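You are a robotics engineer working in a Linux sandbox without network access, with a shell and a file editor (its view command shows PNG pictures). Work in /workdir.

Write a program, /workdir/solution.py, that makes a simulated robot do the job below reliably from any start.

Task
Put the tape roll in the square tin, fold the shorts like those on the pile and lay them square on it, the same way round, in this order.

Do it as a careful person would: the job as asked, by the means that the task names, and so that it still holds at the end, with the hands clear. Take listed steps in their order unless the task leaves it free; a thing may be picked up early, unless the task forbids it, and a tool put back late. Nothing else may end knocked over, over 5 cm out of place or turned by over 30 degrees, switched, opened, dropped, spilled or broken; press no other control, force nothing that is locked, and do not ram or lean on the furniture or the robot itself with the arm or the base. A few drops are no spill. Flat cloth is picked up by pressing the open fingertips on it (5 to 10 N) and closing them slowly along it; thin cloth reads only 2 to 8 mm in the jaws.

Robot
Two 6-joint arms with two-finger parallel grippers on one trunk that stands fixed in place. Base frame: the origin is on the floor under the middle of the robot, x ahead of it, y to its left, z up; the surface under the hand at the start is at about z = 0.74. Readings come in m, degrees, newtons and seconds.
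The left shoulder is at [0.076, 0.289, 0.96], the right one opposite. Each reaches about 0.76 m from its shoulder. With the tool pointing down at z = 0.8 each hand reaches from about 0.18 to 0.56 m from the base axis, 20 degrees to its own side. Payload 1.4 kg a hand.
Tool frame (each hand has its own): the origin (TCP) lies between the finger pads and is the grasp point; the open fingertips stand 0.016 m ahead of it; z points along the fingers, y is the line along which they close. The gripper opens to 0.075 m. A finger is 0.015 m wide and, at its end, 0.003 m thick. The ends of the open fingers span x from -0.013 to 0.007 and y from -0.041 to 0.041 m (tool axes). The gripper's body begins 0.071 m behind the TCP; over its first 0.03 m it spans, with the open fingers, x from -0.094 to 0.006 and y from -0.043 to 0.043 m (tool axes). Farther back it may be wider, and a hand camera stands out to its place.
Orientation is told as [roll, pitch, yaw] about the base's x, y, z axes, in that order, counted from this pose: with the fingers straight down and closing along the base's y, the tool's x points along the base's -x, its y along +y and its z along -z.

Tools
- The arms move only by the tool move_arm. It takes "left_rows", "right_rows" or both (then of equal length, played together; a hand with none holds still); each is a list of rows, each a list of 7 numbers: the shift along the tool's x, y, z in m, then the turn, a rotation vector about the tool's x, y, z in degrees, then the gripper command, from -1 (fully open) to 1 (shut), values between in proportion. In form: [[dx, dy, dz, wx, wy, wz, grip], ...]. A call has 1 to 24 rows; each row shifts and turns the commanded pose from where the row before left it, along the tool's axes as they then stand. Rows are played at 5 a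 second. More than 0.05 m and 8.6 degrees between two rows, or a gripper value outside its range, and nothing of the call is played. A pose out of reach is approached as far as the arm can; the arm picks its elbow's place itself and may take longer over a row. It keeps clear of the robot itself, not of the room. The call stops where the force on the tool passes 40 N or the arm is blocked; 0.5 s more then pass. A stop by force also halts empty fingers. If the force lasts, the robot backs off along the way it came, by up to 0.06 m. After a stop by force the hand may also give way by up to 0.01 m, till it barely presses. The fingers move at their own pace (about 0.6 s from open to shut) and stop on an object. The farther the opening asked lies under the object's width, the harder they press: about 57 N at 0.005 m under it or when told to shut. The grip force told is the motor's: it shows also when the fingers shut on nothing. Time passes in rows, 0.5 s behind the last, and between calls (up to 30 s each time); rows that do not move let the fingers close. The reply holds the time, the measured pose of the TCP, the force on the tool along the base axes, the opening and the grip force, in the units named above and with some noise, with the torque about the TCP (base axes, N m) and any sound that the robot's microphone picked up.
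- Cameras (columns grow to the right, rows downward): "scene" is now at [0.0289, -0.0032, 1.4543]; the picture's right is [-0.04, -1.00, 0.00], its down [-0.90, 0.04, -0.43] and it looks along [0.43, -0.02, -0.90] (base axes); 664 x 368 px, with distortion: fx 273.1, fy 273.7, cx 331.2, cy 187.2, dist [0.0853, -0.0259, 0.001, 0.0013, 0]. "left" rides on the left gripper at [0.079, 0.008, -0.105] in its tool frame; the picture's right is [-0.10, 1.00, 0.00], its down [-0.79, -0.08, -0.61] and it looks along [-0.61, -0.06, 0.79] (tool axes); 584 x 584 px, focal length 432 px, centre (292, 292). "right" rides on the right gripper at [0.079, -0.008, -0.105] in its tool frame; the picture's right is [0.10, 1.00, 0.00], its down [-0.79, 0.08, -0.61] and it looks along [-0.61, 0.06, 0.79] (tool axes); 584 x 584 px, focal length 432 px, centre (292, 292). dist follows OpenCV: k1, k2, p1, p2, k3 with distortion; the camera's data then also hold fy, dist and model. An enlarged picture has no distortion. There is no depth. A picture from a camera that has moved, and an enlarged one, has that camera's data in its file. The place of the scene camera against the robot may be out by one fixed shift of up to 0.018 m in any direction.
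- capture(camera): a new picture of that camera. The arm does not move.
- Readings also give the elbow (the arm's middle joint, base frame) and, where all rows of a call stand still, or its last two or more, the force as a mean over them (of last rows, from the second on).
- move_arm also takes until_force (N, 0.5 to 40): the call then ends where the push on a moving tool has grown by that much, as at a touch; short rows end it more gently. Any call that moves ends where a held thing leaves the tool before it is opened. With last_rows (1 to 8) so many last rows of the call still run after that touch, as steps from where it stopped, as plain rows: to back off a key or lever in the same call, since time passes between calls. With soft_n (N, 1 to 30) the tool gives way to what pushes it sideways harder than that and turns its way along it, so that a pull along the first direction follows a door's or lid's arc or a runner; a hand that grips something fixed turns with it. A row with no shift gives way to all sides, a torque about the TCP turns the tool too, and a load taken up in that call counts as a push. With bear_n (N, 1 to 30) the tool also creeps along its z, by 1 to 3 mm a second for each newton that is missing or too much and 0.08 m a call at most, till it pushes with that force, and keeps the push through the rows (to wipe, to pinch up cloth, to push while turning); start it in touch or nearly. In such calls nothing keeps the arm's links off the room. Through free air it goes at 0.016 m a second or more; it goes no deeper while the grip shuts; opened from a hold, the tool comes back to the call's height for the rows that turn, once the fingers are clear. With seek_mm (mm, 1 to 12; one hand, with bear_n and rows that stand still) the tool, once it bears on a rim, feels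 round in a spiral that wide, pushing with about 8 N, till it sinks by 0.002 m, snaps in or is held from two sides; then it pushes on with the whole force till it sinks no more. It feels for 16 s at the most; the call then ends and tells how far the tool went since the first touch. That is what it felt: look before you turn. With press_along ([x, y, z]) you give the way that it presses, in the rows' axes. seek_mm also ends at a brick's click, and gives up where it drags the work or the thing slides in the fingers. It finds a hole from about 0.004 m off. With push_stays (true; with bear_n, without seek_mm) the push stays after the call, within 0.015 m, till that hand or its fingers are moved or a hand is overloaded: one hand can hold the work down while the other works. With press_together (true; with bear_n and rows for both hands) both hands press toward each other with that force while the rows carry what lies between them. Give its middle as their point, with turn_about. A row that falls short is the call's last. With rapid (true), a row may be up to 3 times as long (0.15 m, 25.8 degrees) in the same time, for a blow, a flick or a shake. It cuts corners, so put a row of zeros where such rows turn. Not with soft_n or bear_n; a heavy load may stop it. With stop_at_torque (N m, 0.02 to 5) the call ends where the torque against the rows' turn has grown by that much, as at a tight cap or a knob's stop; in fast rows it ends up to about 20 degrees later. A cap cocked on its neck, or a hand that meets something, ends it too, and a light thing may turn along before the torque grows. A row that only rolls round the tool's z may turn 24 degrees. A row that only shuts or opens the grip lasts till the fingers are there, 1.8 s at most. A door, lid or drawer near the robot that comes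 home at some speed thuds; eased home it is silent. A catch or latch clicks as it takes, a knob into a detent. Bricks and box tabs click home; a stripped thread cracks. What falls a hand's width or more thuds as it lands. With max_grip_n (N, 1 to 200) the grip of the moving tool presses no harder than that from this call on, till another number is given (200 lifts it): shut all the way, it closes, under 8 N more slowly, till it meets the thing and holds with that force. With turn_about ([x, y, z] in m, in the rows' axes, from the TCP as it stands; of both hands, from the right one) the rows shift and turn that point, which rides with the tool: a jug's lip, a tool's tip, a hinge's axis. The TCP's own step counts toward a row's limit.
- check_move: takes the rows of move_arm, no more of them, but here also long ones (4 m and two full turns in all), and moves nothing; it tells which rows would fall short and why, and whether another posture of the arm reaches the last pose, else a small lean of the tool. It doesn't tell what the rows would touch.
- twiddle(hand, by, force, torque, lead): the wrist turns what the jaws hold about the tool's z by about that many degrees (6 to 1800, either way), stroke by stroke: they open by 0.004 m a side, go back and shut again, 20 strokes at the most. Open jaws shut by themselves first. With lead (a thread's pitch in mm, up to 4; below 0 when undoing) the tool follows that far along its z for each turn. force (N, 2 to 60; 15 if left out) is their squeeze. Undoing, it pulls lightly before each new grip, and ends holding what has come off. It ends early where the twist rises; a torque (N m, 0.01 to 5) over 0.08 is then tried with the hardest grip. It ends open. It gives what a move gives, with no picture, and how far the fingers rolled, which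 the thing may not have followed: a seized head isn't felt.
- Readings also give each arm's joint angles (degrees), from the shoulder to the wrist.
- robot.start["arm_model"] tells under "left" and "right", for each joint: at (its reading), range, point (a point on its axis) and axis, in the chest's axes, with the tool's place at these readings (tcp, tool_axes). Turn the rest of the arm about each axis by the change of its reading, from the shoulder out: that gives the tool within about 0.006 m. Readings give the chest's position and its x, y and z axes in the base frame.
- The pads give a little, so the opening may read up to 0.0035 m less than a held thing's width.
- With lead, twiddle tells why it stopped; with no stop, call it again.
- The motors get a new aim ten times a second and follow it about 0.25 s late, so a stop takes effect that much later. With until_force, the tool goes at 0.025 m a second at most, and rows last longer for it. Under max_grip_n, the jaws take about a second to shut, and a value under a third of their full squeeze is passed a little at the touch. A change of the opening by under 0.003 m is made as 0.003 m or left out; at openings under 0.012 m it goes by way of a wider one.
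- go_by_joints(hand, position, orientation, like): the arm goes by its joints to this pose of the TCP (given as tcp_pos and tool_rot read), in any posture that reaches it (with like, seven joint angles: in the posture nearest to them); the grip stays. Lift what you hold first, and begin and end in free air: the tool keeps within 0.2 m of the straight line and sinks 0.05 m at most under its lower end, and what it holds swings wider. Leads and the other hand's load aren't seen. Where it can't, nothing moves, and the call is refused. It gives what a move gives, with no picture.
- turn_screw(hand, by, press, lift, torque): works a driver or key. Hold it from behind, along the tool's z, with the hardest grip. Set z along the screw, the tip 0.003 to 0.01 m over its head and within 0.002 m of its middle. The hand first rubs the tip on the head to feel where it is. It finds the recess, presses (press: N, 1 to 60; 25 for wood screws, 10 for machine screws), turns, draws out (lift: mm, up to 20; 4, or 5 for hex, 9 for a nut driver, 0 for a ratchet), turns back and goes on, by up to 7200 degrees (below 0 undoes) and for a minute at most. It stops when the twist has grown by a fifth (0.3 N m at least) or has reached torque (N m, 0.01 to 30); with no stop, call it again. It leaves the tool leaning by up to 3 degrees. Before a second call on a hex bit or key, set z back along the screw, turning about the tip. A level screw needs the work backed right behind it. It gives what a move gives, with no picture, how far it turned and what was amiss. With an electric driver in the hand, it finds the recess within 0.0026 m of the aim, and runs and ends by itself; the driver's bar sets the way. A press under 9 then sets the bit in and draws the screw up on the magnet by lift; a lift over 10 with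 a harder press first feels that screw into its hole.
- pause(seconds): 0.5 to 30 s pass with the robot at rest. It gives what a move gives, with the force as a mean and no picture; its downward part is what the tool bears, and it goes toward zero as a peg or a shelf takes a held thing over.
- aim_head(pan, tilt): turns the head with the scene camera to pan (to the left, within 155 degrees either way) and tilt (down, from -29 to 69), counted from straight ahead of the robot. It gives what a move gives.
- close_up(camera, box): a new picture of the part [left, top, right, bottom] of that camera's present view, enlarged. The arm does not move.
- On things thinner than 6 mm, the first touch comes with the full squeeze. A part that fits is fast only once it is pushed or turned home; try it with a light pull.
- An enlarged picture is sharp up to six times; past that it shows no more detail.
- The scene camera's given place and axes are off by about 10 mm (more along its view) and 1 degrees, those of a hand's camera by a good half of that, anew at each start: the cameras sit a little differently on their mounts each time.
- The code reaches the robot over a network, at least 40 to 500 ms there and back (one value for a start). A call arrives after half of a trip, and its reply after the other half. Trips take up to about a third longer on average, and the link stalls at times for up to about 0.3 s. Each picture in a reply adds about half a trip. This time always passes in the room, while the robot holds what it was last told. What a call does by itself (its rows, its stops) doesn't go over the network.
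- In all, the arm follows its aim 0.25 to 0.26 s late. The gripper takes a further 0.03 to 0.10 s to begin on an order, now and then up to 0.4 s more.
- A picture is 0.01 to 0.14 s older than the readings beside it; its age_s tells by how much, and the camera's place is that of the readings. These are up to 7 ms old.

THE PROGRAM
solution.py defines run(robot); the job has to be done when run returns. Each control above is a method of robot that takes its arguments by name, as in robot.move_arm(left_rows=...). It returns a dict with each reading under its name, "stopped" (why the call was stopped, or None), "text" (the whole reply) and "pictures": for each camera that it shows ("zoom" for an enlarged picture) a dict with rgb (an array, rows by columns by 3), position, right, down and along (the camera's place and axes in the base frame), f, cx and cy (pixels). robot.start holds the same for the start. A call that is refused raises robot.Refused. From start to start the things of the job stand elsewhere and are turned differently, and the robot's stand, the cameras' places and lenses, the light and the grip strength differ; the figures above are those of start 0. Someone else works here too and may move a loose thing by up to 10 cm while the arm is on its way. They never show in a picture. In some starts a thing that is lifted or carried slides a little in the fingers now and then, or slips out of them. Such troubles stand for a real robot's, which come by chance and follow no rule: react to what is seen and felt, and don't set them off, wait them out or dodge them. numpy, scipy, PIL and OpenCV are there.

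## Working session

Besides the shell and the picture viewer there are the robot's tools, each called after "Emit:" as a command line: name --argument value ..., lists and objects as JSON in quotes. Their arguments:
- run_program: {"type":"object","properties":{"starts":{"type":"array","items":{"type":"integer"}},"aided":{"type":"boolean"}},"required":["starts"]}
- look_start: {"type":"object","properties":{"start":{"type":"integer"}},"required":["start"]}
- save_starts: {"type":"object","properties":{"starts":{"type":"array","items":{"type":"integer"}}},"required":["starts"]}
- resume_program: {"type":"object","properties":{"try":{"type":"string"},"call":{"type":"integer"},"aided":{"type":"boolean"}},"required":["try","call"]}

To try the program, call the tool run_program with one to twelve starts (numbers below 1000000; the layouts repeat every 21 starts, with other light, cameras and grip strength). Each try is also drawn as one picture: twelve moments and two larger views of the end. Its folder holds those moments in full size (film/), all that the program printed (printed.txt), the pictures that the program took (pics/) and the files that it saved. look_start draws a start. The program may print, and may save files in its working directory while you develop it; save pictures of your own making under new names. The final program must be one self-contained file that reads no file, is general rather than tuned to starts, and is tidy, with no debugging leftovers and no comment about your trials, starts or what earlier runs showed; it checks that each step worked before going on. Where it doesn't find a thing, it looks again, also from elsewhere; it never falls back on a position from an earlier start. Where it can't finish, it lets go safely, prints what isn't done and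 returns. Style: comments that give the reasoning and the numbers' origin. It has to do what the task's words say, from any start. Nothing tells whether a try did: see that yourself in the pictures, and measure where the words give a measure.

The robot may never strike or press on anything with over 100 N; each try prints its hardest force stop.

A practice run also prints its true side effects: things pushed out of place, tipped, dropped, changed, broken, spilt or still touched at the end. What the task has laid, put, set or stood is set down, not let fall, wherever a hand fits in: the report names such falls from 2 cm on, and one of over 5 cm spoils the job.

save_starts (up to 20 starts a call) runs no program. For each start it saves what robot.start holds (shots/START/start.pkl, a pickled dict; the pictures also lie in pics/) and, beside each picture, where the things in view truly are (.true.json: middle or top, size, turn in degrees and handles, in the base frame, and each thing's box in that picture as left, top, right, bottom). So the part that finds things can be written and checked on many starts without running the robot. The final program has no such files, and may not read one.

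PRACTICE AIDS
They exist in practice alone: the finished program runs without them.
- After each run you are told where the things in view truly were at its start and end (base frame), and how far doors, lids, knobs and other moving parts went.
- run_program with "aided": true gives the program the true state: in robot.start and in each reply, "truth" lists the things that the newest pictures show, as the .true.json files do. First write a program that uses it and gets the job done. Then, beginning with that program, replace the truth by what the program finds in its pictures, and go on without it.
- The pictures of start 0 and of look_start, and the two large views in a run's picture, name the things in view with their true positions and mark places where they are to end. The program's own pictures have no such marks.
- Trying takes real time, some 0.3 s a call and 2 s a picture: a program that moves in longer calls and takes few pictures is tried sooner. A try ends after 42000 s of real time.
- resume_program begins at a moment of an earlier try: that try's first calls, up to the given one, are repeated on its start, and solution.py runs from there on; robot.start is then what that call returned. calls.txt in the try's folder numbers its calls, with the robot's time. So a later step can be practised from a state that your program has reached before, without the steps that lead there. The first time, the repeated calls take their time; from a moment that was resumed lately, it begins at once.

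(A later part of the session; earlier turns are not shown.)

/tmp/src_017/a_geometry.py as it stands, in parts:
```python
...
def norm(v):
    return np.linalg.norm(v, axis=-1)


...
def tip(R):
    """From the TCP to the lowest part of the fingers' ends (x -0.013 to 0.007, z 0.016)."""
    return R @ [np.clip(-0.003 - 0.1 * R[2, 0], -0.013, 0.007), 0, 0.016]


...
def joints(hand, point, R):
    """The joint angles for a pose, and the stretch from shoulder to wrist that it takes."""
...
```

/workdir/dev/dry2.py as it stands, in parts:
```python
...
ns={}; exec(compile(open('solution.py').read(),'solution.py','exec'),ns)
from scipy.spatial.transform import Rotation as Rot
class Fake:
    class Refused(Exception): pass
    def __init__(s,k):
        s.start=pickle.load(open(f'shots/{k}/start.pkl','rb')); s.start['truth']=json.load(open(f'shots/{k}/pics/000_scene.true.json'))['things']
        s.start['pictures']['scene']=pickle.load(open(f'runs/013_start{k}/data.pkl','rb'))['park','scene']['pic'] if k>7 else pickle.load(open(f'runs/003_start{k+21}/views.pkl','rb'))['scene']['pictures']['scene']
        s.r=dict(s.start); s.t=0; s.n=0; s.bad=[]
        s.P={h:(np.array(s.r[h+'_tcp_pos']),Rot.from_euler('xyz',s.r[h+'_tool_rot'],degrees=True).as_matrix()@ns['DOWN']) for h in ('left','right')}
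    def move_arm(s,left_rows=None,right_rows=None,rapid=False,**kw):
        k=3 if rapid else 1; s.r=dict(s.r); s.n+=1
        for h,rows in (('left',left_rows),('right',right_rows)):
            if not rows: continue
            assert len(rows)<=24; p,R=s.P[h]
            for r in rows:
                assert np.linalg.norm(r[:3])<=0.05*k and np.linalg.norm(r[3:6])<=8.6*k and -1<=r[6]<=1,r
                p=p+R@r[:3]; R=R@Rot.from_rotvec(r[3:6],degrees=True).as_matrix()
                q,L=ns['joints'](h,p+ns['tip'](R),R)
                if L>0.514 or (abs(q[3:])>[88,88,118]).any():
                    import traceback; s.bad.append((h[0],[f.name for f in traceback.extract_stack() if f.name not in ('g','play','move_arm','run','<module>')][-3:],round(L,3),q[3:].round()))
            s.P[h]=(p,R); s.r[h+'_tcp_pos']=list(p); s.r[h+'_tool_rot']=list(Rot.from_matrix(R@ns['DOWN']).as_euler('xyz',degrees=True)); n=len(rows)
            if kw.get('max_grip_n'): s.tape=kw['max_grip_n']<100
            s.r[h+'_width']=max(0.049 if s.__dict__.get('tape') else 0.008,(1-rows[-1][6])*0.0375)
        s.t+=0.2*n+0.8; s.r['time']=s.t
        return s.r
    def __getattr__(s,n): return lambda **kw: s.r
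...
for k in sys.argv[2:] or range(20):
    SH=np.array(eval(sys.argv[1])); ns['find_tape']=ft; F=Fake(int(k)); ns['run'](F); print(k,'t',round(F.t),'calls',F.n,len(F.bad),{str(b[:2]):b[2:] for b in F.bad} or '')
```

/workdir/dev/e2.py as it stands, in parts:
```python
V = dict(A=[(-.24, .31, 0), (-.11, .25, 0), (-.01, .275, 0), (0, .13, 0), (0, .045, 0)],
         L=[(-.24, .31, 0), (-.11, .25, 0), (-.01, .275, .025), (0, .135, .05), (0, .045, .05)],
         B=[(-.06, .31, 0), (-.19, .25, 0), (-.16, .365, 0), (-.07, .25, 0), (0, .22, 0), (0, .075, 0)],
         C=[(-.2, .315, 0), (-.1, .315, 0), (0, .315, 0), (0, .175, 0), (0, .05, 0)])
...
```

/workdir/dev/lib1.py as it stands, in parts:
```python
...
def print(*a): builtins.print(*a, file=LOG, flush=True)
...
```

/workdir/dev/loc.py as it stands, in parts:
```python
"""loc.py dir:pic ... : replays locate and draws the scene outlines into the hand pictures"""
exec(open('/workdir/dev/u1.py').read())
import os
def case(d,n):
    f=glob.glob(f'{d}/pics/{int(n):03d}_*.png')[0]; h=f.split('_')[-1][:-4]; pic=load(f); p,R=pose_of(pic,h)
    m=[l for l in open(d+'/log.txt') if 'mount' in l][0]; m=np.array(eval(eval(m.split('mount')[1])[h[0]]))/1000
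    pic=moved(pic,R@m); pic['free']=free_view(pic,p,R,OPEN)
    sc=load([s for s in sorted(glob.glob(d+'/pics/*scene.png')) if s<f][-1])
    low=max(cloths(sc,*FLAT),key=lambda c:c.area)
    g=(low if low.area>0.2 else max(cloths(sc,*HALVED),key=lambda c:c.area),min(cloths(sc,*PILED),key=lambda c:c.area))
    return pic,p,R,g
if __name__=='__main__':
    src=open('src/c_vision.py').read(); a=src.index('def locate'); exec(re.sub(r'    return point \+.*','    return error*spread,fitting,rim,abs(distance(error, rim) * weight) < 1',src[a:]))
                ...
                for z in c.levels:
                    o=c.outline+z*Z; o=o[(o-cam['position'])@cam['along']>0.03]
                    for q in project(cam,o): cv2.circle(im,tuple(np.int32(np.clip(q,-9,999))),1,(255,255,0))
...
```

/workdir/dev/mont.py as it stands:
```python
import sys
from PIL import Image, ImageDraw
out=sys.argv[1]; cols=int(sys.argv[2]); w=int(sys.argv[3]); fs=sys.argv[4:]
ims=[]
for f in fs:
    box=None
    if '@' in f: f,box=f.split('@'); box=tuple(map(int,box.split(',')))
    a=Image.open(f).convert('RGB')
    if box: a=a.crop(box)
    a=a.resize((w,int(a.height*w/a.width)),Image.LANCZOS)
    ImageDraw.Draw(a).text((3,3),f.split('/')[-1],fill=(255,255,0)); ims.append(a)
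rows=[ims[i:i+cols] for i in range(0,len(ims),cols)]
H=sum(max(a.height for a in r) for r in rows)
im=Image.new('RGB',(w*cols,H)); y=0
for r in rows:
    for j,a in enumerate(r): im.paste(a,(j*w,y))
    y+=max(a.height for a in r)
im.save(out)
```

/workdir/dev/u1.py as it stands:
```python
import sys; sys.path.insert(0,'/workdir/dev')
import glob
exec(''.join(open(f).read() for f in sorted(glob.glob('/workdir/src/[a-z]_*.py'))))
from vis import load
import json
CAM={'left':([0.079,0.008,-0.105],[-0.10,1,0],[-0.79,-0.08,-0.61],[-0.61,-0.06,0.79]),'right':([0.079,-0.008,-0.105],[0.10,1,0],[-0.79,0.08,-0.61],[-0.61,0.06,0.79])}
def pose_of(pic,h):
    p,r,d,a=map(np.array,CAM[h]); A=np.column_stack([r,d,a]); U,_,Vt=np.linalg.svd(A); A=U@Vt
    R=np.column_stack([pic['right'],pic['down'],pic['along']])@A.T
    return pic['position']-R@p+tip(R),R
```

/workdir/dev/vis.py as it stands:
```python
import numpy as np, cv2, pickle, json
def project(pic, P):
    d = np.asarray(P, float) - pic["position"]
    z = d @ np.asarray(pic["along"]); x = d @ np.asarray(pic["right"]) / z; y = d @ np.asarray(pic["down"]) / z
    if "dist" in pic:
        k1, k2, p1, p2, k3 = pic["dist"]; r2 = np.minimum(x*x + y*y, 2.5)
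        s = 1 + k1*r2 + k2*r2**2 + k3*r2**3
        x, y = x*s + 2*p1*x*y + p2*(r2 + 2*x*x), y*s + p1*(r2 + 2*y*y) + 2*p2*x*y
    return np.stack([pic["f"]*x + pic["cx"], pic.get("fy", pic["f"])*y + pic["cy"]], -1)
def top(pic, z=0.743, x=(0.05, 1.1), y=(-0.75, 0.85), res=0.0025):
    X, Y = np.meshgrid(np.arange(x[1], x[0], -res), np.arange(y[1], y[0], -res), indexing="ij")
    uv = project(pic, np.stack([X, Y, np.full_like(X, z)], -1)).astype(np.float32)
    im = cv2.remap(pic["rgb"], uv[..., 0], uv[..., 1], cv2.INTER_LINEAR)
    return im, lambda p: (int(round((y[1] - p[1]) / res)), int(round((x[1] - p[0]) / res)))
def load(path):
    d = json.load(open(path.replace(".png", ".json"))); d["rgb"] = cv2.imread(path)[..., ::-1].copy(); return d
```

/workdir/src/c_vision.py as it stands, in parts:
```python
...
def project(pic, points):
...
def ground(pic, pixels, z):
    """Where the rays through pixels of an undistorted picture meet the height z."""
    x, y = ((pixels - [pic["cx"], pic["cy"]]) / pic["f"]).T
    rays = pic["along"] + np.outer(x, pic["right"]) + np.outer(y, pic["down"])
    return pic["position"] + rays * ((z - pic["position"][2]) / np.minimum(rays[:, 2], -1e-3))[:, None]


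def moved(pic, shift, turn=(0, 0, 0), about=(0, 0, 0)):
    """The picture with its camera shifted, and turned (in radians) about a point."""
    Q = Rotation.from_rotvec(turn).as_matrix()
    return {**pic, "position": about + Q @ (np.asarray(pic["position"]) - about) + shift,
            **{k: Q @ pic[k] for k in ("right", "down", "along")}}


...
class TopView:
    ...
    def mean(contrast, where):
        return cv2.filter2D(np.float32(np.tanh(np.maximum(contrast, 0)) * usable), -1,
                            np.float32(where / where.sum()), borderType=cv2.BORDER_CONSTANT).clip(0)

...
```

View /workdir/m0.png

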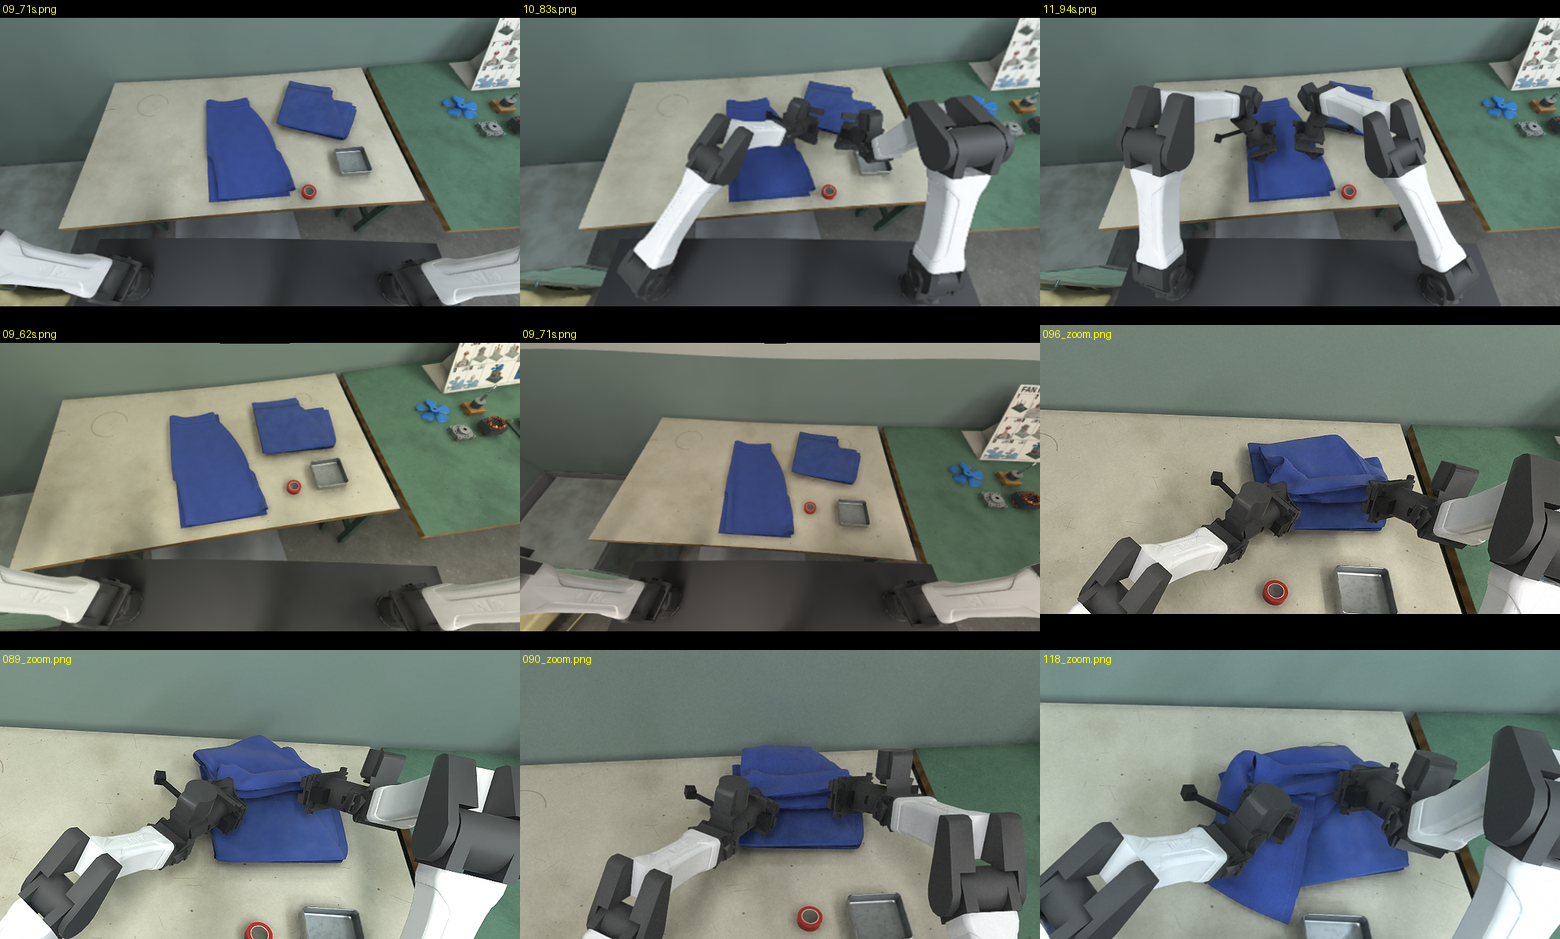

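```bash
cd /workdir && cat > /tmp/a.py <<'E'
exec(open('/workdir/dev/loc.py').read().split("if __name__")[0])
import itertools
spread = np.array([0.02, 0.02, 0.005, 0.04, 0.04, 0.06])
def cov(pic,p,g,off):
    pic=moved(pic,off); p=p+off; J=[]
    for c in g:
        o=c.outline; t=np.roll(o,-5,0)-np.roll(o,5,0); n=np.cross(t,Z); n/=norm(n)[:,None]+1e-9; o=(o+np.mean(c.levels)*Z)[::10]; n=n[::10]
        px=project(pic,o); ok=np.all((px>0)&(px<583),1); o,n,px=o[ok],n[ok],px[ok].astype(int); ok=(pic['free'][px[:,1],px[:,0]]>0)&(norm(o-p)<0.45); o,n,px=o[ok],n[ok],px[ok]
        if not len(o): continue
        d=o-pic['position']; sl=(d*n).sum(1)/d[:,2]; sg=np.sqrt(0.002**2+(0.004*sl)**2+(0.01*norm(o-p))**2)*1.5
        f=lambda e:(ground(moved(pic,*np.split(e*spread,2),p),px,o[0,2])*n).sum(1)/sg
        J.append(np.array([(f(e*1e-3)-f(e*0))*1e3 for e in np.eye(6)]).T)
    J=np.vstack(J+[np.eye(6)]); C=np.linalg.inv(J.T@J); return np.sqrt(np.diag(C)[:2])*0.02
for name,cases,s in (('hold l',['018s67:75','018s75:72','018s72:74'],1),('hold r',['018s67:76','018s75:73','018s72:75'],-1),('end l',['018s67:60','018s75:57','018s70:57','018s72:59'],1),('end r',['018s67:61','018s75:58','018s70:58','018s72:60'],-1)):
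    C=[case('runs/'+a.split(':')[0].replace('s','_start'),a.split(':')[1]) for a in cases]; res=[]
    for off in itertools.product((-0.12,-0.08,-0.04,0,0.04,0.08),(0,0.03,0.06,0.1),(0,0.03,0.06,0.1,0.15)):
        o=np.array(off)*[1,s,1]; e=np.array([cov(pic,p,g,o) for pic,p,R,g in C]); res.append((np.sqrt((e**2).sum(1).mean()+2*(0.025*norm(o))**2)*1000,off,(np.sqrt((e**2).mean(0))*1000).round(1)))
    print(name,[r for r in res if r[1]==(0,0,0)]); 
    for r in sorted(res,key=lambda r:r[0])[:4]: print('   ',round(r[0],1),*r[1:])
E
python /tmp/a.py
```

```text
hold l [(np.float64(11.3625768677883), (0, 0, 0), array([10.9,  3.2]))]
    6.7 (-0.08, 0, 0.03) [5.1 3. ]
    6.7 (-0.12, 0, 0.03) [3.5 3.7]
    6.7 (-0.12, 0, 0) [3.6 3.7]
    6.8 (-0.08, 0.03, 0.06) [5.  2.8]
hold r [(np.float64(10.919846540975183), (0, 0, 0), array([10.3,  3.7]))]
    6.3 (-0.08, 0.06, 0.03) [4.5 2.4]
    6.4 (-0.08, 0.03, 0) [4.9 2.8]
    6.5 (-0.12, 0.03, 0) [3.1 3.8]
    6.6 (-0.08, 0.06, 0) [4.6 3.1]
end l [(np.float64(5.704965420448187), (0, 0, 0), array([3.6, 4.4]))]
    5.1 (0.04, 0, 0) [3.1 3.8]
    5.5 (0.04, 0.03, 0.03) [3.6 3.6]
    5.5 (0, 0.03, 0.03) [3.6 3.8]
    5.5 (0.04, 0, 0.03) [2.9 4.3]
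end r [(np.float64(11.868479375507706), (0, 0, 0), array([ 4.7, 10.9]))]
    6.3 (0.04, 0.03, 0) [4.1 4.5]
    6.8 (0.04, 0.06, 0.03) [4.8 4. ]
    8.6 (0.04, 0, 0) [3.1 7.9]
    8.7 (0.04, 0.06, 0) [6.5 5.1]
```

```bash
cd /workdir && ls runs/018_start72/film | tr '\n' ' '; grep -B8 -A12 "PLAY failed 84.4" runs/018_start72/log.txt | cut -c1-100 | tr -s ' ' | tr '\n' '|'; python dev/mont.py m0.png 3 520 $(ls runs/018_start72/film/* | sed -n 7,11p | sed 's/$/@200,60,664,368/') $(ls runs/018_start72/pics/*zoom.png | sed -n 3p)
```

```text
00_0s.png 01_11s.png 02_20s.png 03_43s.png 04_55s.png 05_78s.png 06_79s.png 07_96s.png 08_108s.png 09_126s.png 10_140s.png 11_161s.png  sight {'l': '(-2,-25)'}| locate (-7,-17,0)| locate (-7,-18,3)| sight {'l': '(7,13)'}| pinch l w=1.2 d=(2,10,-0) r=[2 0 0] F=[ 0 2 12]| pinch l w=0.0 d=(2,10,-1) r=[3 0 0] F=[ 1 3 13]| pinch l w=8.7 d=(2,12,-0) r=[3 0 0] F=[ 1 1 15]|folded HL(0.9,-33.7,1.5) HR(0.2,-31.8,0.2) WR(48.0,-19.5,0.3) WL(47.3,-19.3,1.0) N(47.4,-1.1,2.4) to| PLAY failed 84.4 None [('left hand out of reach, approached as far as the arm can', 'row 4 (row 4:| locate (-25,32,-1)| locate (-12,17,-3)| PLAY failed 87.7 None [('left hand out of reach, approached as far as the arm can', 'row 4 (row 4:| locate (-17,31,-2)| locate (-13,31,-2)| locate (-24,26,-2)| locate (-14,37,-2)| sight {'l': '(23,-26)', 'r': '(13,-37)'}| locate (39,8,1)| locate (-15,-1,-0)| locate (-21,3,-1)| locate (5,4,1)|
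```

View /workdir/m0.png

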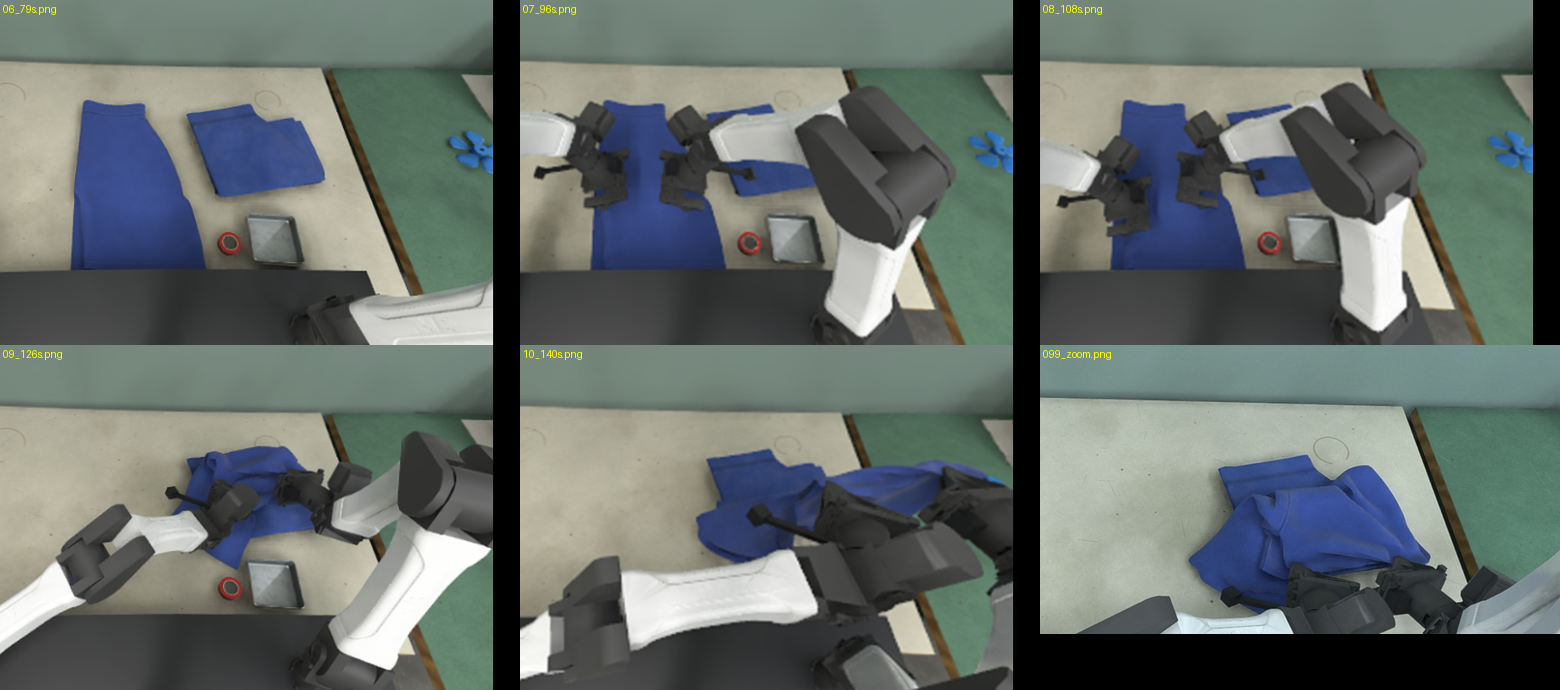

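```bash
cd /workdir && cat > dev/chain3.py <<'E'
import numpy as np
l=0.0205; NW,NL=13,9
def sim(P,par,dt=0.004,lean=70,keep=False,low=False):
    """P (B,n,2) waypoints; par: bending length, drag, friction, omega, bend damping, zeta, sag, normal drag"""
    P=np.asarray(P,float); c,drag,mu,om,bd,ze,sag,nd=[par[:,i,None] for i in range(8)]
    ts=np.arange(-0.6,0.2*P.shape[1]+0.3,dt); C=P[...,0]+1j*(P[...,1]-sag)
    d0=np.sin(np.radians(lean))-1j*np.cos(np.radians(lean)); hand=C[:,:1].copy(); hv=0*hand
    X=[hand+np.r_[-l*d0,0,np.cumsum(l*np.exp(1j*np.radians(-90+lean*0.55**np.arange(1,n+1))))][None] for n in (NW,NL)]; V=[0*x for x in X]
    k=9.81*c**3/l**4*dt*dt; out=[]; lo=np.ones(len(P))
    for it,t in enumerate(ts):
        u=np.clip(t/0.2,0,C.shape[1]-1.001); i=int(u); hv+=(om**2*(C[:,i:i+1]*(1-u+i)+C[:,i+1:i+2]*(u-i)-hand)-2*ze*om*hv)*dt; hand+=hv*dt
        Q=[]
        for x,v in zip(X,V):
            n=1j*np.gradient(x,axis=1)/l; vn=(v*n.conj()).real
            v=(v-9.81j*dt-nd*dt*vn*abs(vn)*n)*(1-(drag if t>0 else 10)*dt); y=x+bd*v; f=k*(y[:,:-2]+y[:,2:]-2*y[:,1:-1]); f/=1+8*k*(1+bd/dt)
            p=x+v*dt; p[:,1:-1]+=2*f; p[:,:-2]-=f; p[:,2:]-=f; Q.append(p)
        for n in range(8):
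            for p in Q:
                for s in (1,2):
                    p[:,:1]=hand-l*d0; p[:,1:2]=hand
                    a,b=p[:,s:-1:2],p[:,s+1::2]; d=b-a; e=d*(1-l/abs(d))*0.75
                    if s==1: e[:,0]*=4/3
                    a+=e; b-=e
            if n==3:
                w,g=Q; nrm=1j*(w[:,2:NL+2]-w[:,1:NL+1])/l; pen=np.maximum(0,((g[:,2:]-w[:,2:NL+2])*nrm.conj()).real)*nrm/2; g[:,2:]-=pen; w[:,2:NL+2]+=pen
        for j,(p,x) in enumerate(zip(Q,X)):
            pen=np.maximum(0,-p.imag); p+=1j*pen-np.clip((p-x).real,-mu*pen,mu*pen); V[j]=(p-x)/dt
        X=Q; e=X[0][:,-1]; lo=np.where(e.real<0.02,np.minimum(lo,e.imag),lo)
        if keep and it%25==0 and t>=0: out.append([x.copy() for x in X])
    r=np.c_[X[0][:,-1].real,X[1][:,-1].real]
    return out if keep else (r,lo) if low else r
def W(rows,h): P=np.vstack([[0,h],[0,h]+np.cumsum(rows,0)]); P[:,0]-=P[-1,0]; return P
def pad(P): return np.vstack([P[:1]]*(8-len(P))+[P])
DATA=[(W([(.1,0),(.1,0),(0,-.14),(0,-.08)],0.305),(0.155,0.08)),(W([(.1,0),(.1,0),(0,-.07),(0,-.14)],0.305),(0.19,0.085)),(W([(.14,0),(.14,0),(0,-.14),(0,-.08)],0.305),(0.2,0.05)),
 (W([(.1,0),(.06,0),(0,-.03),(0,-.14),(0,-.04)],0.315),(0.10,-0.01)),(W([(-.06,0),(-.06,0),(.06,0),(.06,0),(0,-.03),(0,-.14),(0,-.04)],0.315),(0.175,0.02)),(W([(-.07,0),(-.11,0),(.11,0),(.07,0),(0,-.03),(0,-.14),(0,-.04)],0.315),(0.21,0.03)),
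 (np.array([(-.24,.31),(-.11,.25),(-.01,.275),(0,.13),(0,.045)]),(0.07,0.085)),(np.array([(-.06,.31),(-.19,.25),(-.16,.365),(-.07,.25),(0,.22),(0,.075)]),(-0.065,0.01)),(np.array([(-.2,.315),(-.1,.315),(0,.315),(0,.175),(0,.05)]),(0.17,0.07))]
if __name__=='__main__':
    import sys; rng=np.random.default_rng(int(sys.argv[1])); n=150; lo,hi=np.array([[0.01,0,0.5,10,0,0.3,0,0],[0.04,1.5,3,35,0.04,1.2,0.03,3]]); m=len(DATA); mu=(lo+hi)/2; sd=(hi-lo)/3
    for it in range(18):
        par=np.clip(mu+sd*rng.normal(size=(n,8)),lo,hi)
        r=sim(np.repeat([pad(d[0]) for d in DATA],n,0),np.tile(par,(m,1))).reshape(m,n,2)
        e=np.sqrt(((r-np.array([d[1] for d in DATA])[:,None])**2).mean((0,2))); o=np.argsort(e); mu=par[o[:15]].mean(0); sd=0.6*par[o[:15]].std(0)+0.4*sd
    for i in o[:2]: print(e[i].round(3),par[i].round(3).tolist(),(r[:,i]*100).round().astype(int).tolist())
    np.save(f'/workdir/dev/par{sys.argv[1]}.npy',par[o[:8]])
E
python dev/chain3.py 1 & python dev/chain3.py 2; wait
```

```text
0.052 [0.039, 0.322, 2.29, 35.0, 0.004, 0.696, 0.002, 0.821] [[7, 10], [19, 8], [11, 11], [7, 2], [19, 7], [19, 8], [13, 12], [0, 8], [9, 10]]
0.053 [0.04, 0.336, 2.389, 34.768, 0.003, 0.762, 0.001, 0.775] [[6, 10], [19, 8], [11, 11], [16, 4], [19, 7], [19, 8], [11, 12], [0, 8], [8, 10]]
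0.052 [0.039, 0.28, 2.377, 31.566, 0.003, 0.715, 0.001, 0.882] [[7, 10], [19, 8], [11, 11], [8, 5], [19, 7], [19, 7], [11, 12], [0, 8], [9, 10]]
0.053 [0.04, 0.287, 2.319, 33.716, 0.002, 0.716, 0.0, 0.967] [[7, 10], [19, 8], [11, 11], [16, 4], [17, 7], [19, 7], [12, 12], [0, 8], [9, 10]]
```

```bash
cd /workdir && cat > dev/opt3.py <<'E'
import sys, numpy as np, time
sys.path.insert(0,'/workdir/dev'); from chain3 import *
par=np.array([[0.039,0.3,2.3,33,0.003,0.7,0.001,0.85],[0.03,0.8,1.0,25,0.008,0.7,0.005,0.5],[0.028,0.5,1.5,20,0.01,0.5,0.0,1.5]])
def show(P):
    r,lo=sim([P]*3,par,low=True); return (r*100).round().astype(int).tolist(),(lo*100).round(1).tolist()
if sys.argv[1]=='x':
    for d in DATA: print(d[1],show(d[0]))
    for P in ([(0,.315),(-.08,.315),(-.2,.315),(-.08,.315),(0,.315),(0,.175),(0,.045)],[(0,.315),(-.08,.315),(-.2,.315),(-.08,.315),(0,.315),(0,.24),(0,.1),(0,.045)],[(-.24,.31),(-.11,.30),(-.005,.33),(0,.185),(0,.045)]): print(P,show(P))
    sys.exit()
n=int(sys.argv[1]); rng=np.random.default_rng(0); k=0.8
def bend(x): return 2*np.degrees(np.arccos(np.clip((0.5+k*x)/0.516,0,1)))
def decode(P):
    P=P.copy(); P[...,0]=np.clip(P[...,0],-0.22,0); P[...,1]=np.clip(P[...,1],0.045,0.36); P[:,-1,0]=0; P[:,0,1]=np.clip(P[:,0,1],0.3,0.36)
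    pen=np.zeros(len(P))
    for i in range(n):
        d=P[:,i+1]-P[:,i]; L=np.linalg.norm(d,axis=1,keepdims=True); d*=np.minimum(1,0.146/np.maximum(L,1e-6)); P[:,i+1]=P[:,i]+d
        hi=np.maximum(P[:,i,0],P[:,i+1,0]); pen+=0.01*np.maximum(0,bend(hi-abs(d[:,0])/2)-bend(hi)-22)
    return P,pen
B=150; mu=np.array([(0,.315),(-.08,.315),(-.2,.315),(-.08,.315),(0,.315),(0,.175),(0,.045)][-n-1:]); sd=np.full((n+1,2),0.035); sd[:,1]=0.025
for it in range(30):
    P,pen=decode(mu+sd*rng.normal(size=(B,n+1,2)))
    r,lo=sim(np.repeat(P,3,0),np.tile(par,(B,1)),low=True); r=r.reshape(B,3,2); pen+=2*np.maximum(0,0.012-lo.reshape(B,3)).mean(1)
    s=(r-[0.267,0.185]); s=(0.7*s.min(2)+0.3*s.mean(2)).mean(1)-pen; o=np.argsort(-s)[:15]
    mu=P[o].mean(0); sd=0.6*P[o].std(0)+0.45*sd
print(s[o[0]].round(3),(P[o[0]]*100).round(1).tolist(),show(P[o[0]]))
E
python dev/opt3.py x; (python dev/opt3.py 4; python dev/opt3.py 5) & python dev/opt3.py 6; wait
```

```text
(0.155, 0.08) ([[7, 10], [3, 10], [3, 10]], [2.1, 0.1, 0.7])
(0.19, 0.085) ([[19, 8], [18, 9], [17, 8]], [3.0, 2.0, 2.4])
(0.2, 0.05) ([[11, 11], [8, 10], [6, 10]], [2.1, 0.5, 0.6])
(0.1, -0.01) ([[-13, -10], [15, 4], [15, 4]], [0.0, 4.1, 4.7])
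(0.175, 0.02) ([[-9, 4], [18, 7], [18, 7]], [0.0, 3.6, 4.1])
(0.21, 0.03) ([[19, 7], [18, 8], [19, 7]], [4.1, 3.4, 4.5])
(0.07, 0.085) ([[13, 12], [5, 12], [6, 12]], [0.4, 0.0, 0.1])
(-0.065, 0.01) ([[0, 9], [5, 13], [1, 9]], [0.0, 0.0, 0.0])
(0.17, 0.07) ([[7, 11], [5, 10], [5, 10]], [3.1, 1.1, 1.7])
[(0, 0.315), (-0.08, 0.315), (-0.2, 0.315), (-0.08, 0.315), (0, 0.315), (0, 0.175), (0, 0.045)] ([[-17, -13], [4, 14], [6, 10]], [0.0, 0.0, 1.5])
[(0, 0.315), (-0.08, 0.315), (-0.2, 0.315), (-0.08, 0.315), (0, 0.315), (0, 0.24), (0, 0.1), (0, 0.045)] ([[-21, -13], [-11, 0], [-10, -4]], [0.0, 0.0, 0.0])
[(-0.24, 0.31), (-0.11, 0.3), (-0.005, 0.33), (0, 0.185), (0, 0.045)] ([[20, 10], [19, 10], [18, 10]], [4.1, 3.7, 4.2])
-0.073 [[-22.0, 31.4], [-8.9, 25.0], [-0.2, 31.5], [0.0, 16.9], [0.0, 4.5]] ([[21, 11], [21, 11], [21, 11]], [1.7, 1.3, 1.9])
-0.054 [[-3.3, 34.4], [-15.2, 26.0], [-19.0, 35.9], [-13.3, 24.5], [-2.4, 29.4], [-0.0, 19.7], [-0.0, 5.1]] ([[22, 13], [23, 13], [23, 13]], [1.5, 1.4, 2.1])
-0.071 [[-15.0, 35.6], [-22.0, 30.6], [-8.6, 24.8], [-0.1, 32.5], [0.0, 17.9], [0.0, 4.5]] ([[21, 11], [21, 11], [21, 11]], [1.6, 1.2, 2.0])
```

```bash
cd /workdir && python dev/tops.py 018 0 4 0.28 0.22 0.0012
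```

```text
(no output)
```

View /workdir/m0.png

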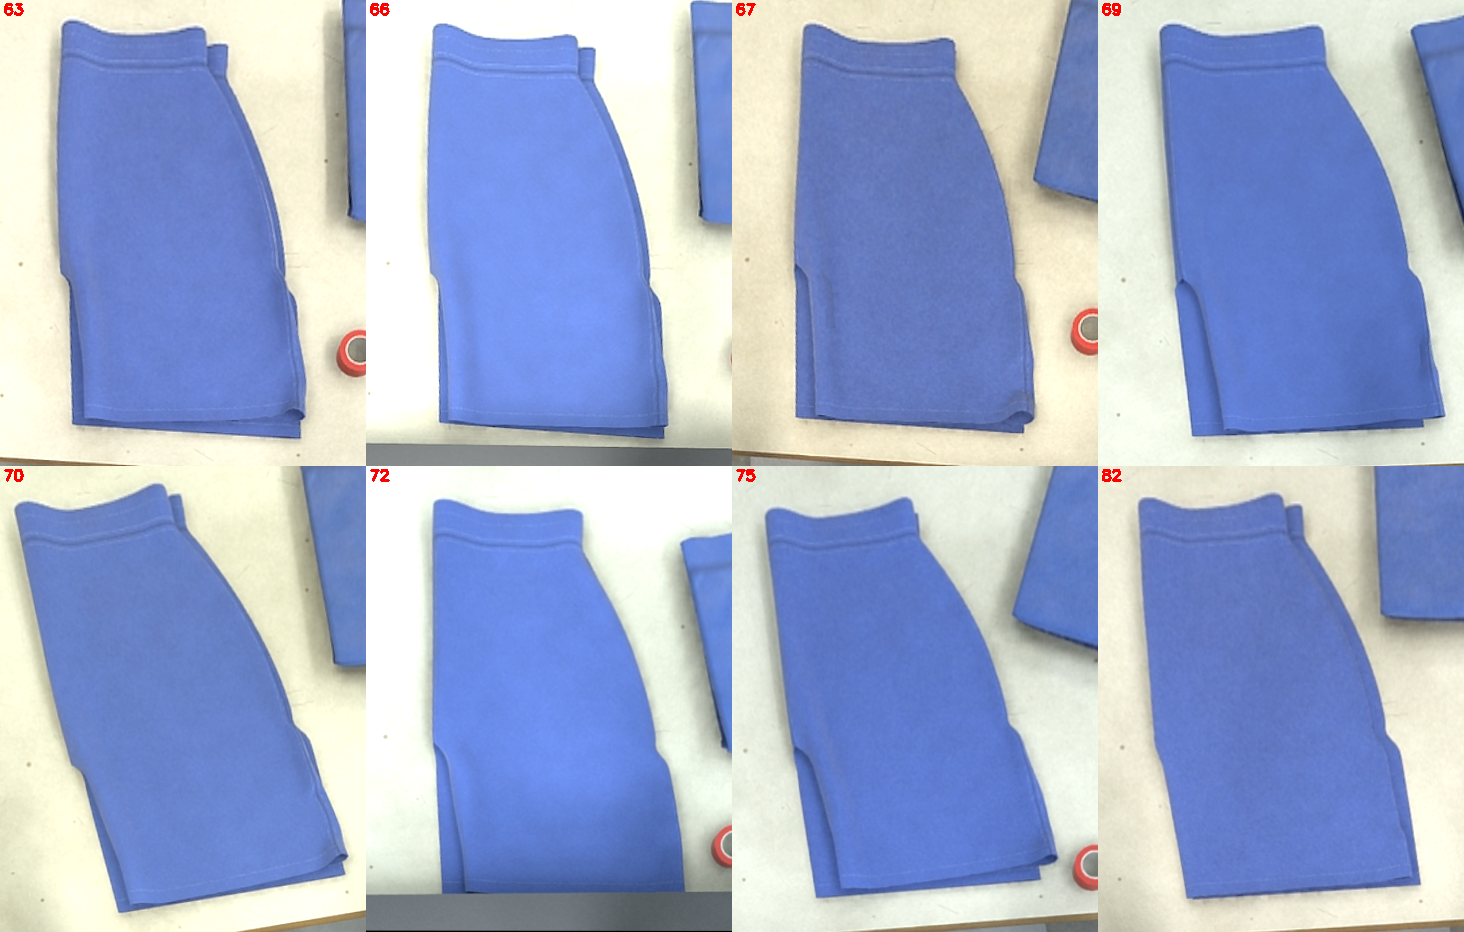

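```bash
cd /workdir && python - <<'E'
s=open('dev/dry2.py').read()
s=s.replace("class Fake:",'''def balls(h,p,R):
    g=ns; q,_=g['joints'](h,p+g['tip'](R),R); out,ac=g['axes'](q[0]); up,fo,li=(g['rot'](ac,-r)@out for r in (90-q[1],103.76-q[1]-q[2],90-q[1]-q[2]-q[3]))
    S=g['base'](h)+0.02*out; E=S+0.264*up; W=E+0.2522*fo; V=W+0.074*li; t=np.linspace(0,1,8)[:,None]; T=lambda x,z:p+R@[x,0,z]
    return [(n,a+t*(b-a),r) for n,a,b,r in (('up',S,E,.045),('fore',E,W,.035),('wr',W,V,.04),('j6',V,T(-.044,-.11),.035),('body',T(-.075,-.085),T(-.01,-.085),.025),('cam',T(0,-.1),T(.079,-.105),.015))]
def gap(A,B): return min((round(float(np.linalg.norm(a[:,None]-b,axis=2).min()-r-s),3),n,m) for n,a,r in balls('left',*A) for m,b,s in balls('right',*B))
class Fake:''')
s=s.replace("s.r=dict(s.r); s.n+=1\n","s.r=dict(s.r); s.n+=1; tr={h:[s.P[h]]*24 for h in s.P}\n")
s=s.replace("for r in rows:\n","for i,r in enumerate(rows):\n").replace("                q,L=ns['joints'](h,p+ns","                tr[h][i]=(p,R); q,L=ns['joints'](h,p+ns")
s=s.replace("        s.t+=0.2*n+0.8;","""        import traceback; w='/'.join([f.name for f in traceback.extract_stack() if f.name not in ('g','play','move_arm','run','<module>')][:2])
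        s.gaps[w]=min([s.gaps.get(w,(1,))]+[gap(tr['left'][i],tr['right'][i])+(i,n) for i in range(n)])
        s.t+=0.2*n+0.8;""").replace("s.bad=[]","s.bad=[]; s.gaps={}")
s=s.replace("for b in F.bad} or '')","for b in F.bad} or '',{k:v for k,v in F.gaps.items() if v[0]<0.05} or '')")
open('dev/dry2.py','w').write(s)
E
python dev/dry2.py "-0.018,0.03,0" 9;  python dev/dry2.py "-0.017,0.01,0" 3 0; python dev/dry2.py "0,0,0" 6 19 15 16
```

```text
9 t 114 calls 48 0  {'spread': (-0.001, 'wr', 'up', 17, 18), 'let_go': (0.049, 'wr', 'up', 4, 5)}
3 t 113 calls 48 0  
0 t 112 calls 49 0  
6 t 100 calls 41 0  
19 t 98 calls 40 0  
15 t 100 calls 40 0  {'spread': (0.031, 'wr', 'up', 23, 24)}
16 t 102 calls 40 0  
```

```bash
cd /workdir && sed -i 's/v\[0\]<0.05/v[0]<0.085/' dev/dry2.py; python dev/dry2.py "0,0,0" 9 15 3 0;  python dev/dry2.py "-0.017,0.01,0" 3; grep "PLAY" runs/018_start72/log.txt | cut -c1-400; cat > /tmp/a.py <<'E'
exec(open('/workdir/dev/u1.py').read())
ns=globals(); s=open('dev/dry2.py').read(); exec(s[s.index('def balls'):s.index('class Fake')])
for d in ('72','66','63'):
  for a in sorted(glob.glob(f'runs/018_start{d}/pics/0[4-7]*_left.png')):
    b=a.replace(a[-12:],f'{int(a[-12:-9])+1:03d}_right.png'); P=[pose_of(load(f),h) for f,h in ((a,'left'),(b,'right'))]
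    A,B=[(p-tip(R),R) for p,R in P]
    print(d,a[-12:-9],sorted((round(float(np.linalg.norm(a[:,None]-b,axis=2).min()-r-s),3),n,m) for n,a,r in balls('left',*A) for m,b,s in balls('right',*B))[:3],joints('left',*P[0])[0].round(),joints('right',*P[1])[0].round(),P[0][1][:,2].round(2),P[1][1][:,2].round(2))
E
python /tmp/a.py
```

```text
9 t 103 calls 40 0  {'take_up/sight': (0.051, 'body', 'body', 0, 4), 'take_up/shift': (0.051, 'body', 'body', 0, 2), 'take_up/pinch': (0.074, 'body', 'body', 0, 1), 'take_up/go': (0.074, 'body', 'body', 4, 5), 'spread': (-0.018, 'wr', 'fore', 17, 18), 'let_go/grip': (0.051, 'body', 'body', 0, 1), 'let_go': (0.029, 'wr', 'up', 4, 5)}
15 t 100 calls 40 0  {'take_up/sight': (0.054, 'body', 'body', 0, 4), 'take_up/shift': (0.054, 'body', 'body', 0, 2), 'take_up/pinch': (0.067, 'body', 'body', 0, 1), 'take_up/go': (0.067, 'body', 'body', 4, 5), 'spread': (0.031, 'wr', 'up', 23, 24), 'let_go/grip': (0.056, 'body', 'body', 0, 1), 'let_go': (0.061, 'body', 'body', 0, 5)}
3 t 103 calls 40 0  {'take_up/sight': (0.079, 'body', 'body', 0, 4), 'take_up/shift': (0.079, 'body', 'body', 0, 2), 'spread': (0.079, 'body', 'body', 2, 9), 'let_go/grip': (0.079, 'body', 'body', 0, 1), 'let_go': (0.083, 'body', 'body', 0, 5)}
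0 t 101 calls 40 0  {'take_up/sight': (0.065, 'body', 'body', 0, 3), 'take_up/shift': (0.065, 'body', 'body', 0, 2), 'take_up/pinch': (0.065, 'body', 'body', 0, 1), 'take_up/go': (0.065, 'body', 'body', 5, 6), 'spread': (0.065, 'body', 'body', 8, 9), 'let_go/grip': (0.065, 'body', 'body', 0, 1), 'let_go': (0.073, 'body', 'body', 0, 5)}
3 t 113 calls 48 0  {'take_up/sight': (0.078, 'body', 'body', 0, 2), 'take_up/shift': (0.079, 'body', 'body', 0, 2), 'spread': (0.079, 'body', 'body', 5, 9), 'let_go/grip': (0.079, 'body', 'body', 0, 1), 'let_go': (0.083, 'body', 'body', 0, 5)}
  PLAY failed 84.4 None [('left hand out of reach, approached as far as the arm can', 'row 4 (row 4: the arm would meet the other arm; short by 0.013 m and 0.0 degrees)')]
  PLAY failed 87.7 None [('left hand out of reach, approached as far as the arm can', 'row 4 (row 4: the arm would meet the other arm; short by 0.012 m and 1.0 degrees)')]
  PLAY failed 131.6 None [('left hand out of reach, approached as far as the arm can', 'row 11 (row 11: the arm would meet the other arm; short by 0.003 m and 0.0 degrees)')]
  PLAY failed 139.8 stopped in row 12 (left hand): the arm was blocked (arm near the other arm); the commanded pose is now the measured one []
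72 059 [(0.027, 'body', 'body'), (0.046, 'body', 'j6'), (0.05, 'wr', 'up')] [-77.  70.  49.  20.  47.  35.] [ -36.   19.  168.  -56.   41. -113.] [ 0.81 -0.27 -0.51] [ 0.85  0.2  -0.49]
72 063 [(0.02, 'body', 'body'), (0.039, 'body', 'j6'), (0.049, 'j6', 'body')] [-76.  78.  36.  21.  45.  41.] [ -38.   23.  165.  -57.   42. -114.] [ 0.81 -0.31 -0.49] [ 0.85  0.18 -0.49]
72 068 [(0.036, 'body', 'body'), (0.044, 'wr', 'up'), (0.05, 'body', 'j6')] [-77.  80.  33.  21.  46.  40.] [ -40.   23.  162.  -54.   42. -115.] [ 0.81 -0.33 -0.49] [ 0.86  0.16 -0.48]
72 074 [(0.06, 'body', 'body'), (0.089, 'body', 'j6'), (0.089, 'j6', 'body')] [-30.  24. 119.  26. -19.  59.] [ 35.  25. 117.  25.  18. -51.] [ 0.   -0.37 -0.93] [ 0.01  0.38 -0.93]
72 078 [(0.068, 'body', 'body'), (0.092, 'j6', 'body'), (0.093, 'body', 'j6')] [-35.  17. 128.  21. -17.  54.] [ 34.  28. 112.  27.  18. -52.] [ 0.   -0.37 -0.93] [ 0.01  0.38 -0.92]
66 043 [(0.073, 'body', 'body'), (0.102, 'body', 'j6'), (0.102, 'j6', 'body')] [-63.  66.  61.   2.  33.  52.] [ -27.   24.  143.  -28.   44. -114.] [ 0.78 -0.34 -0.53] [ 0.74  0.41 -0.54]
66 049 [(0.06, 'body', 'body'), (0.089, 'body', 'j6'), (0.089, 'j6', 'body')] [-25.  29. 110.  33. -20.  67.] [ 35.  31. 107.  28.  18. -50.] [-0.01 -0.38 -0.93] [ 0.02  0.38 -0.93]
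66 053 [(0.07, 'body', 'body'), (0.098, 'body', 'j6'), (0.099, 'j6', 'body')] [-23.  28. 110.  33. -21.  70.] [ 34.  34. 102.  30.  18. -50.] [-0.01 -0.38 -0.93] [ 0.01  0.38 -0.93]
63 044 [(0.074, 'body', 'body'), (0.102, 'body', 'j6'), (0.102, 'j6', 'body')] [-59.  76.  47.   2.  26.  60.] [ -23.   30.  131.  -26.   41. -109.] [ 0.76 -0.4  -0.51] [ 0.75  0.39 -0.53]
63 048 [(0.075, 'body', 'body'), (0.104, 'body', 'j6'), (0.104, 'j6', 'body')] [-57.  82.  31.   8.  24.  62.] [ -24.   32.  127.  -24.   42. -110.] [ 0.77 -0.43 -0.48] [ 0.75  0.39 -0.53]
63 054 [(0.064, 'body', 'body'), (0.092, 'body', 'j6'), (0.093, 'j6', 'body')] [-20.  41.  88.  44. -21.  72.] [ 30.  44.  83.  40.  19. -55.] [-0.01 -0.37 -0.93] [ 0.02  0.38 -0.93]
63 059 [(0.082, 'body', 'body'), (0.111, 'body', 'j6'), (0.111, 'j6', 'body')] [-17.  43.  84.  47. -21.  75.] [ 28.  48.  77.  43.  19. -56.] [-0.01 -0.37 -0.93] [ 0.02  0.38 -0.93]
```

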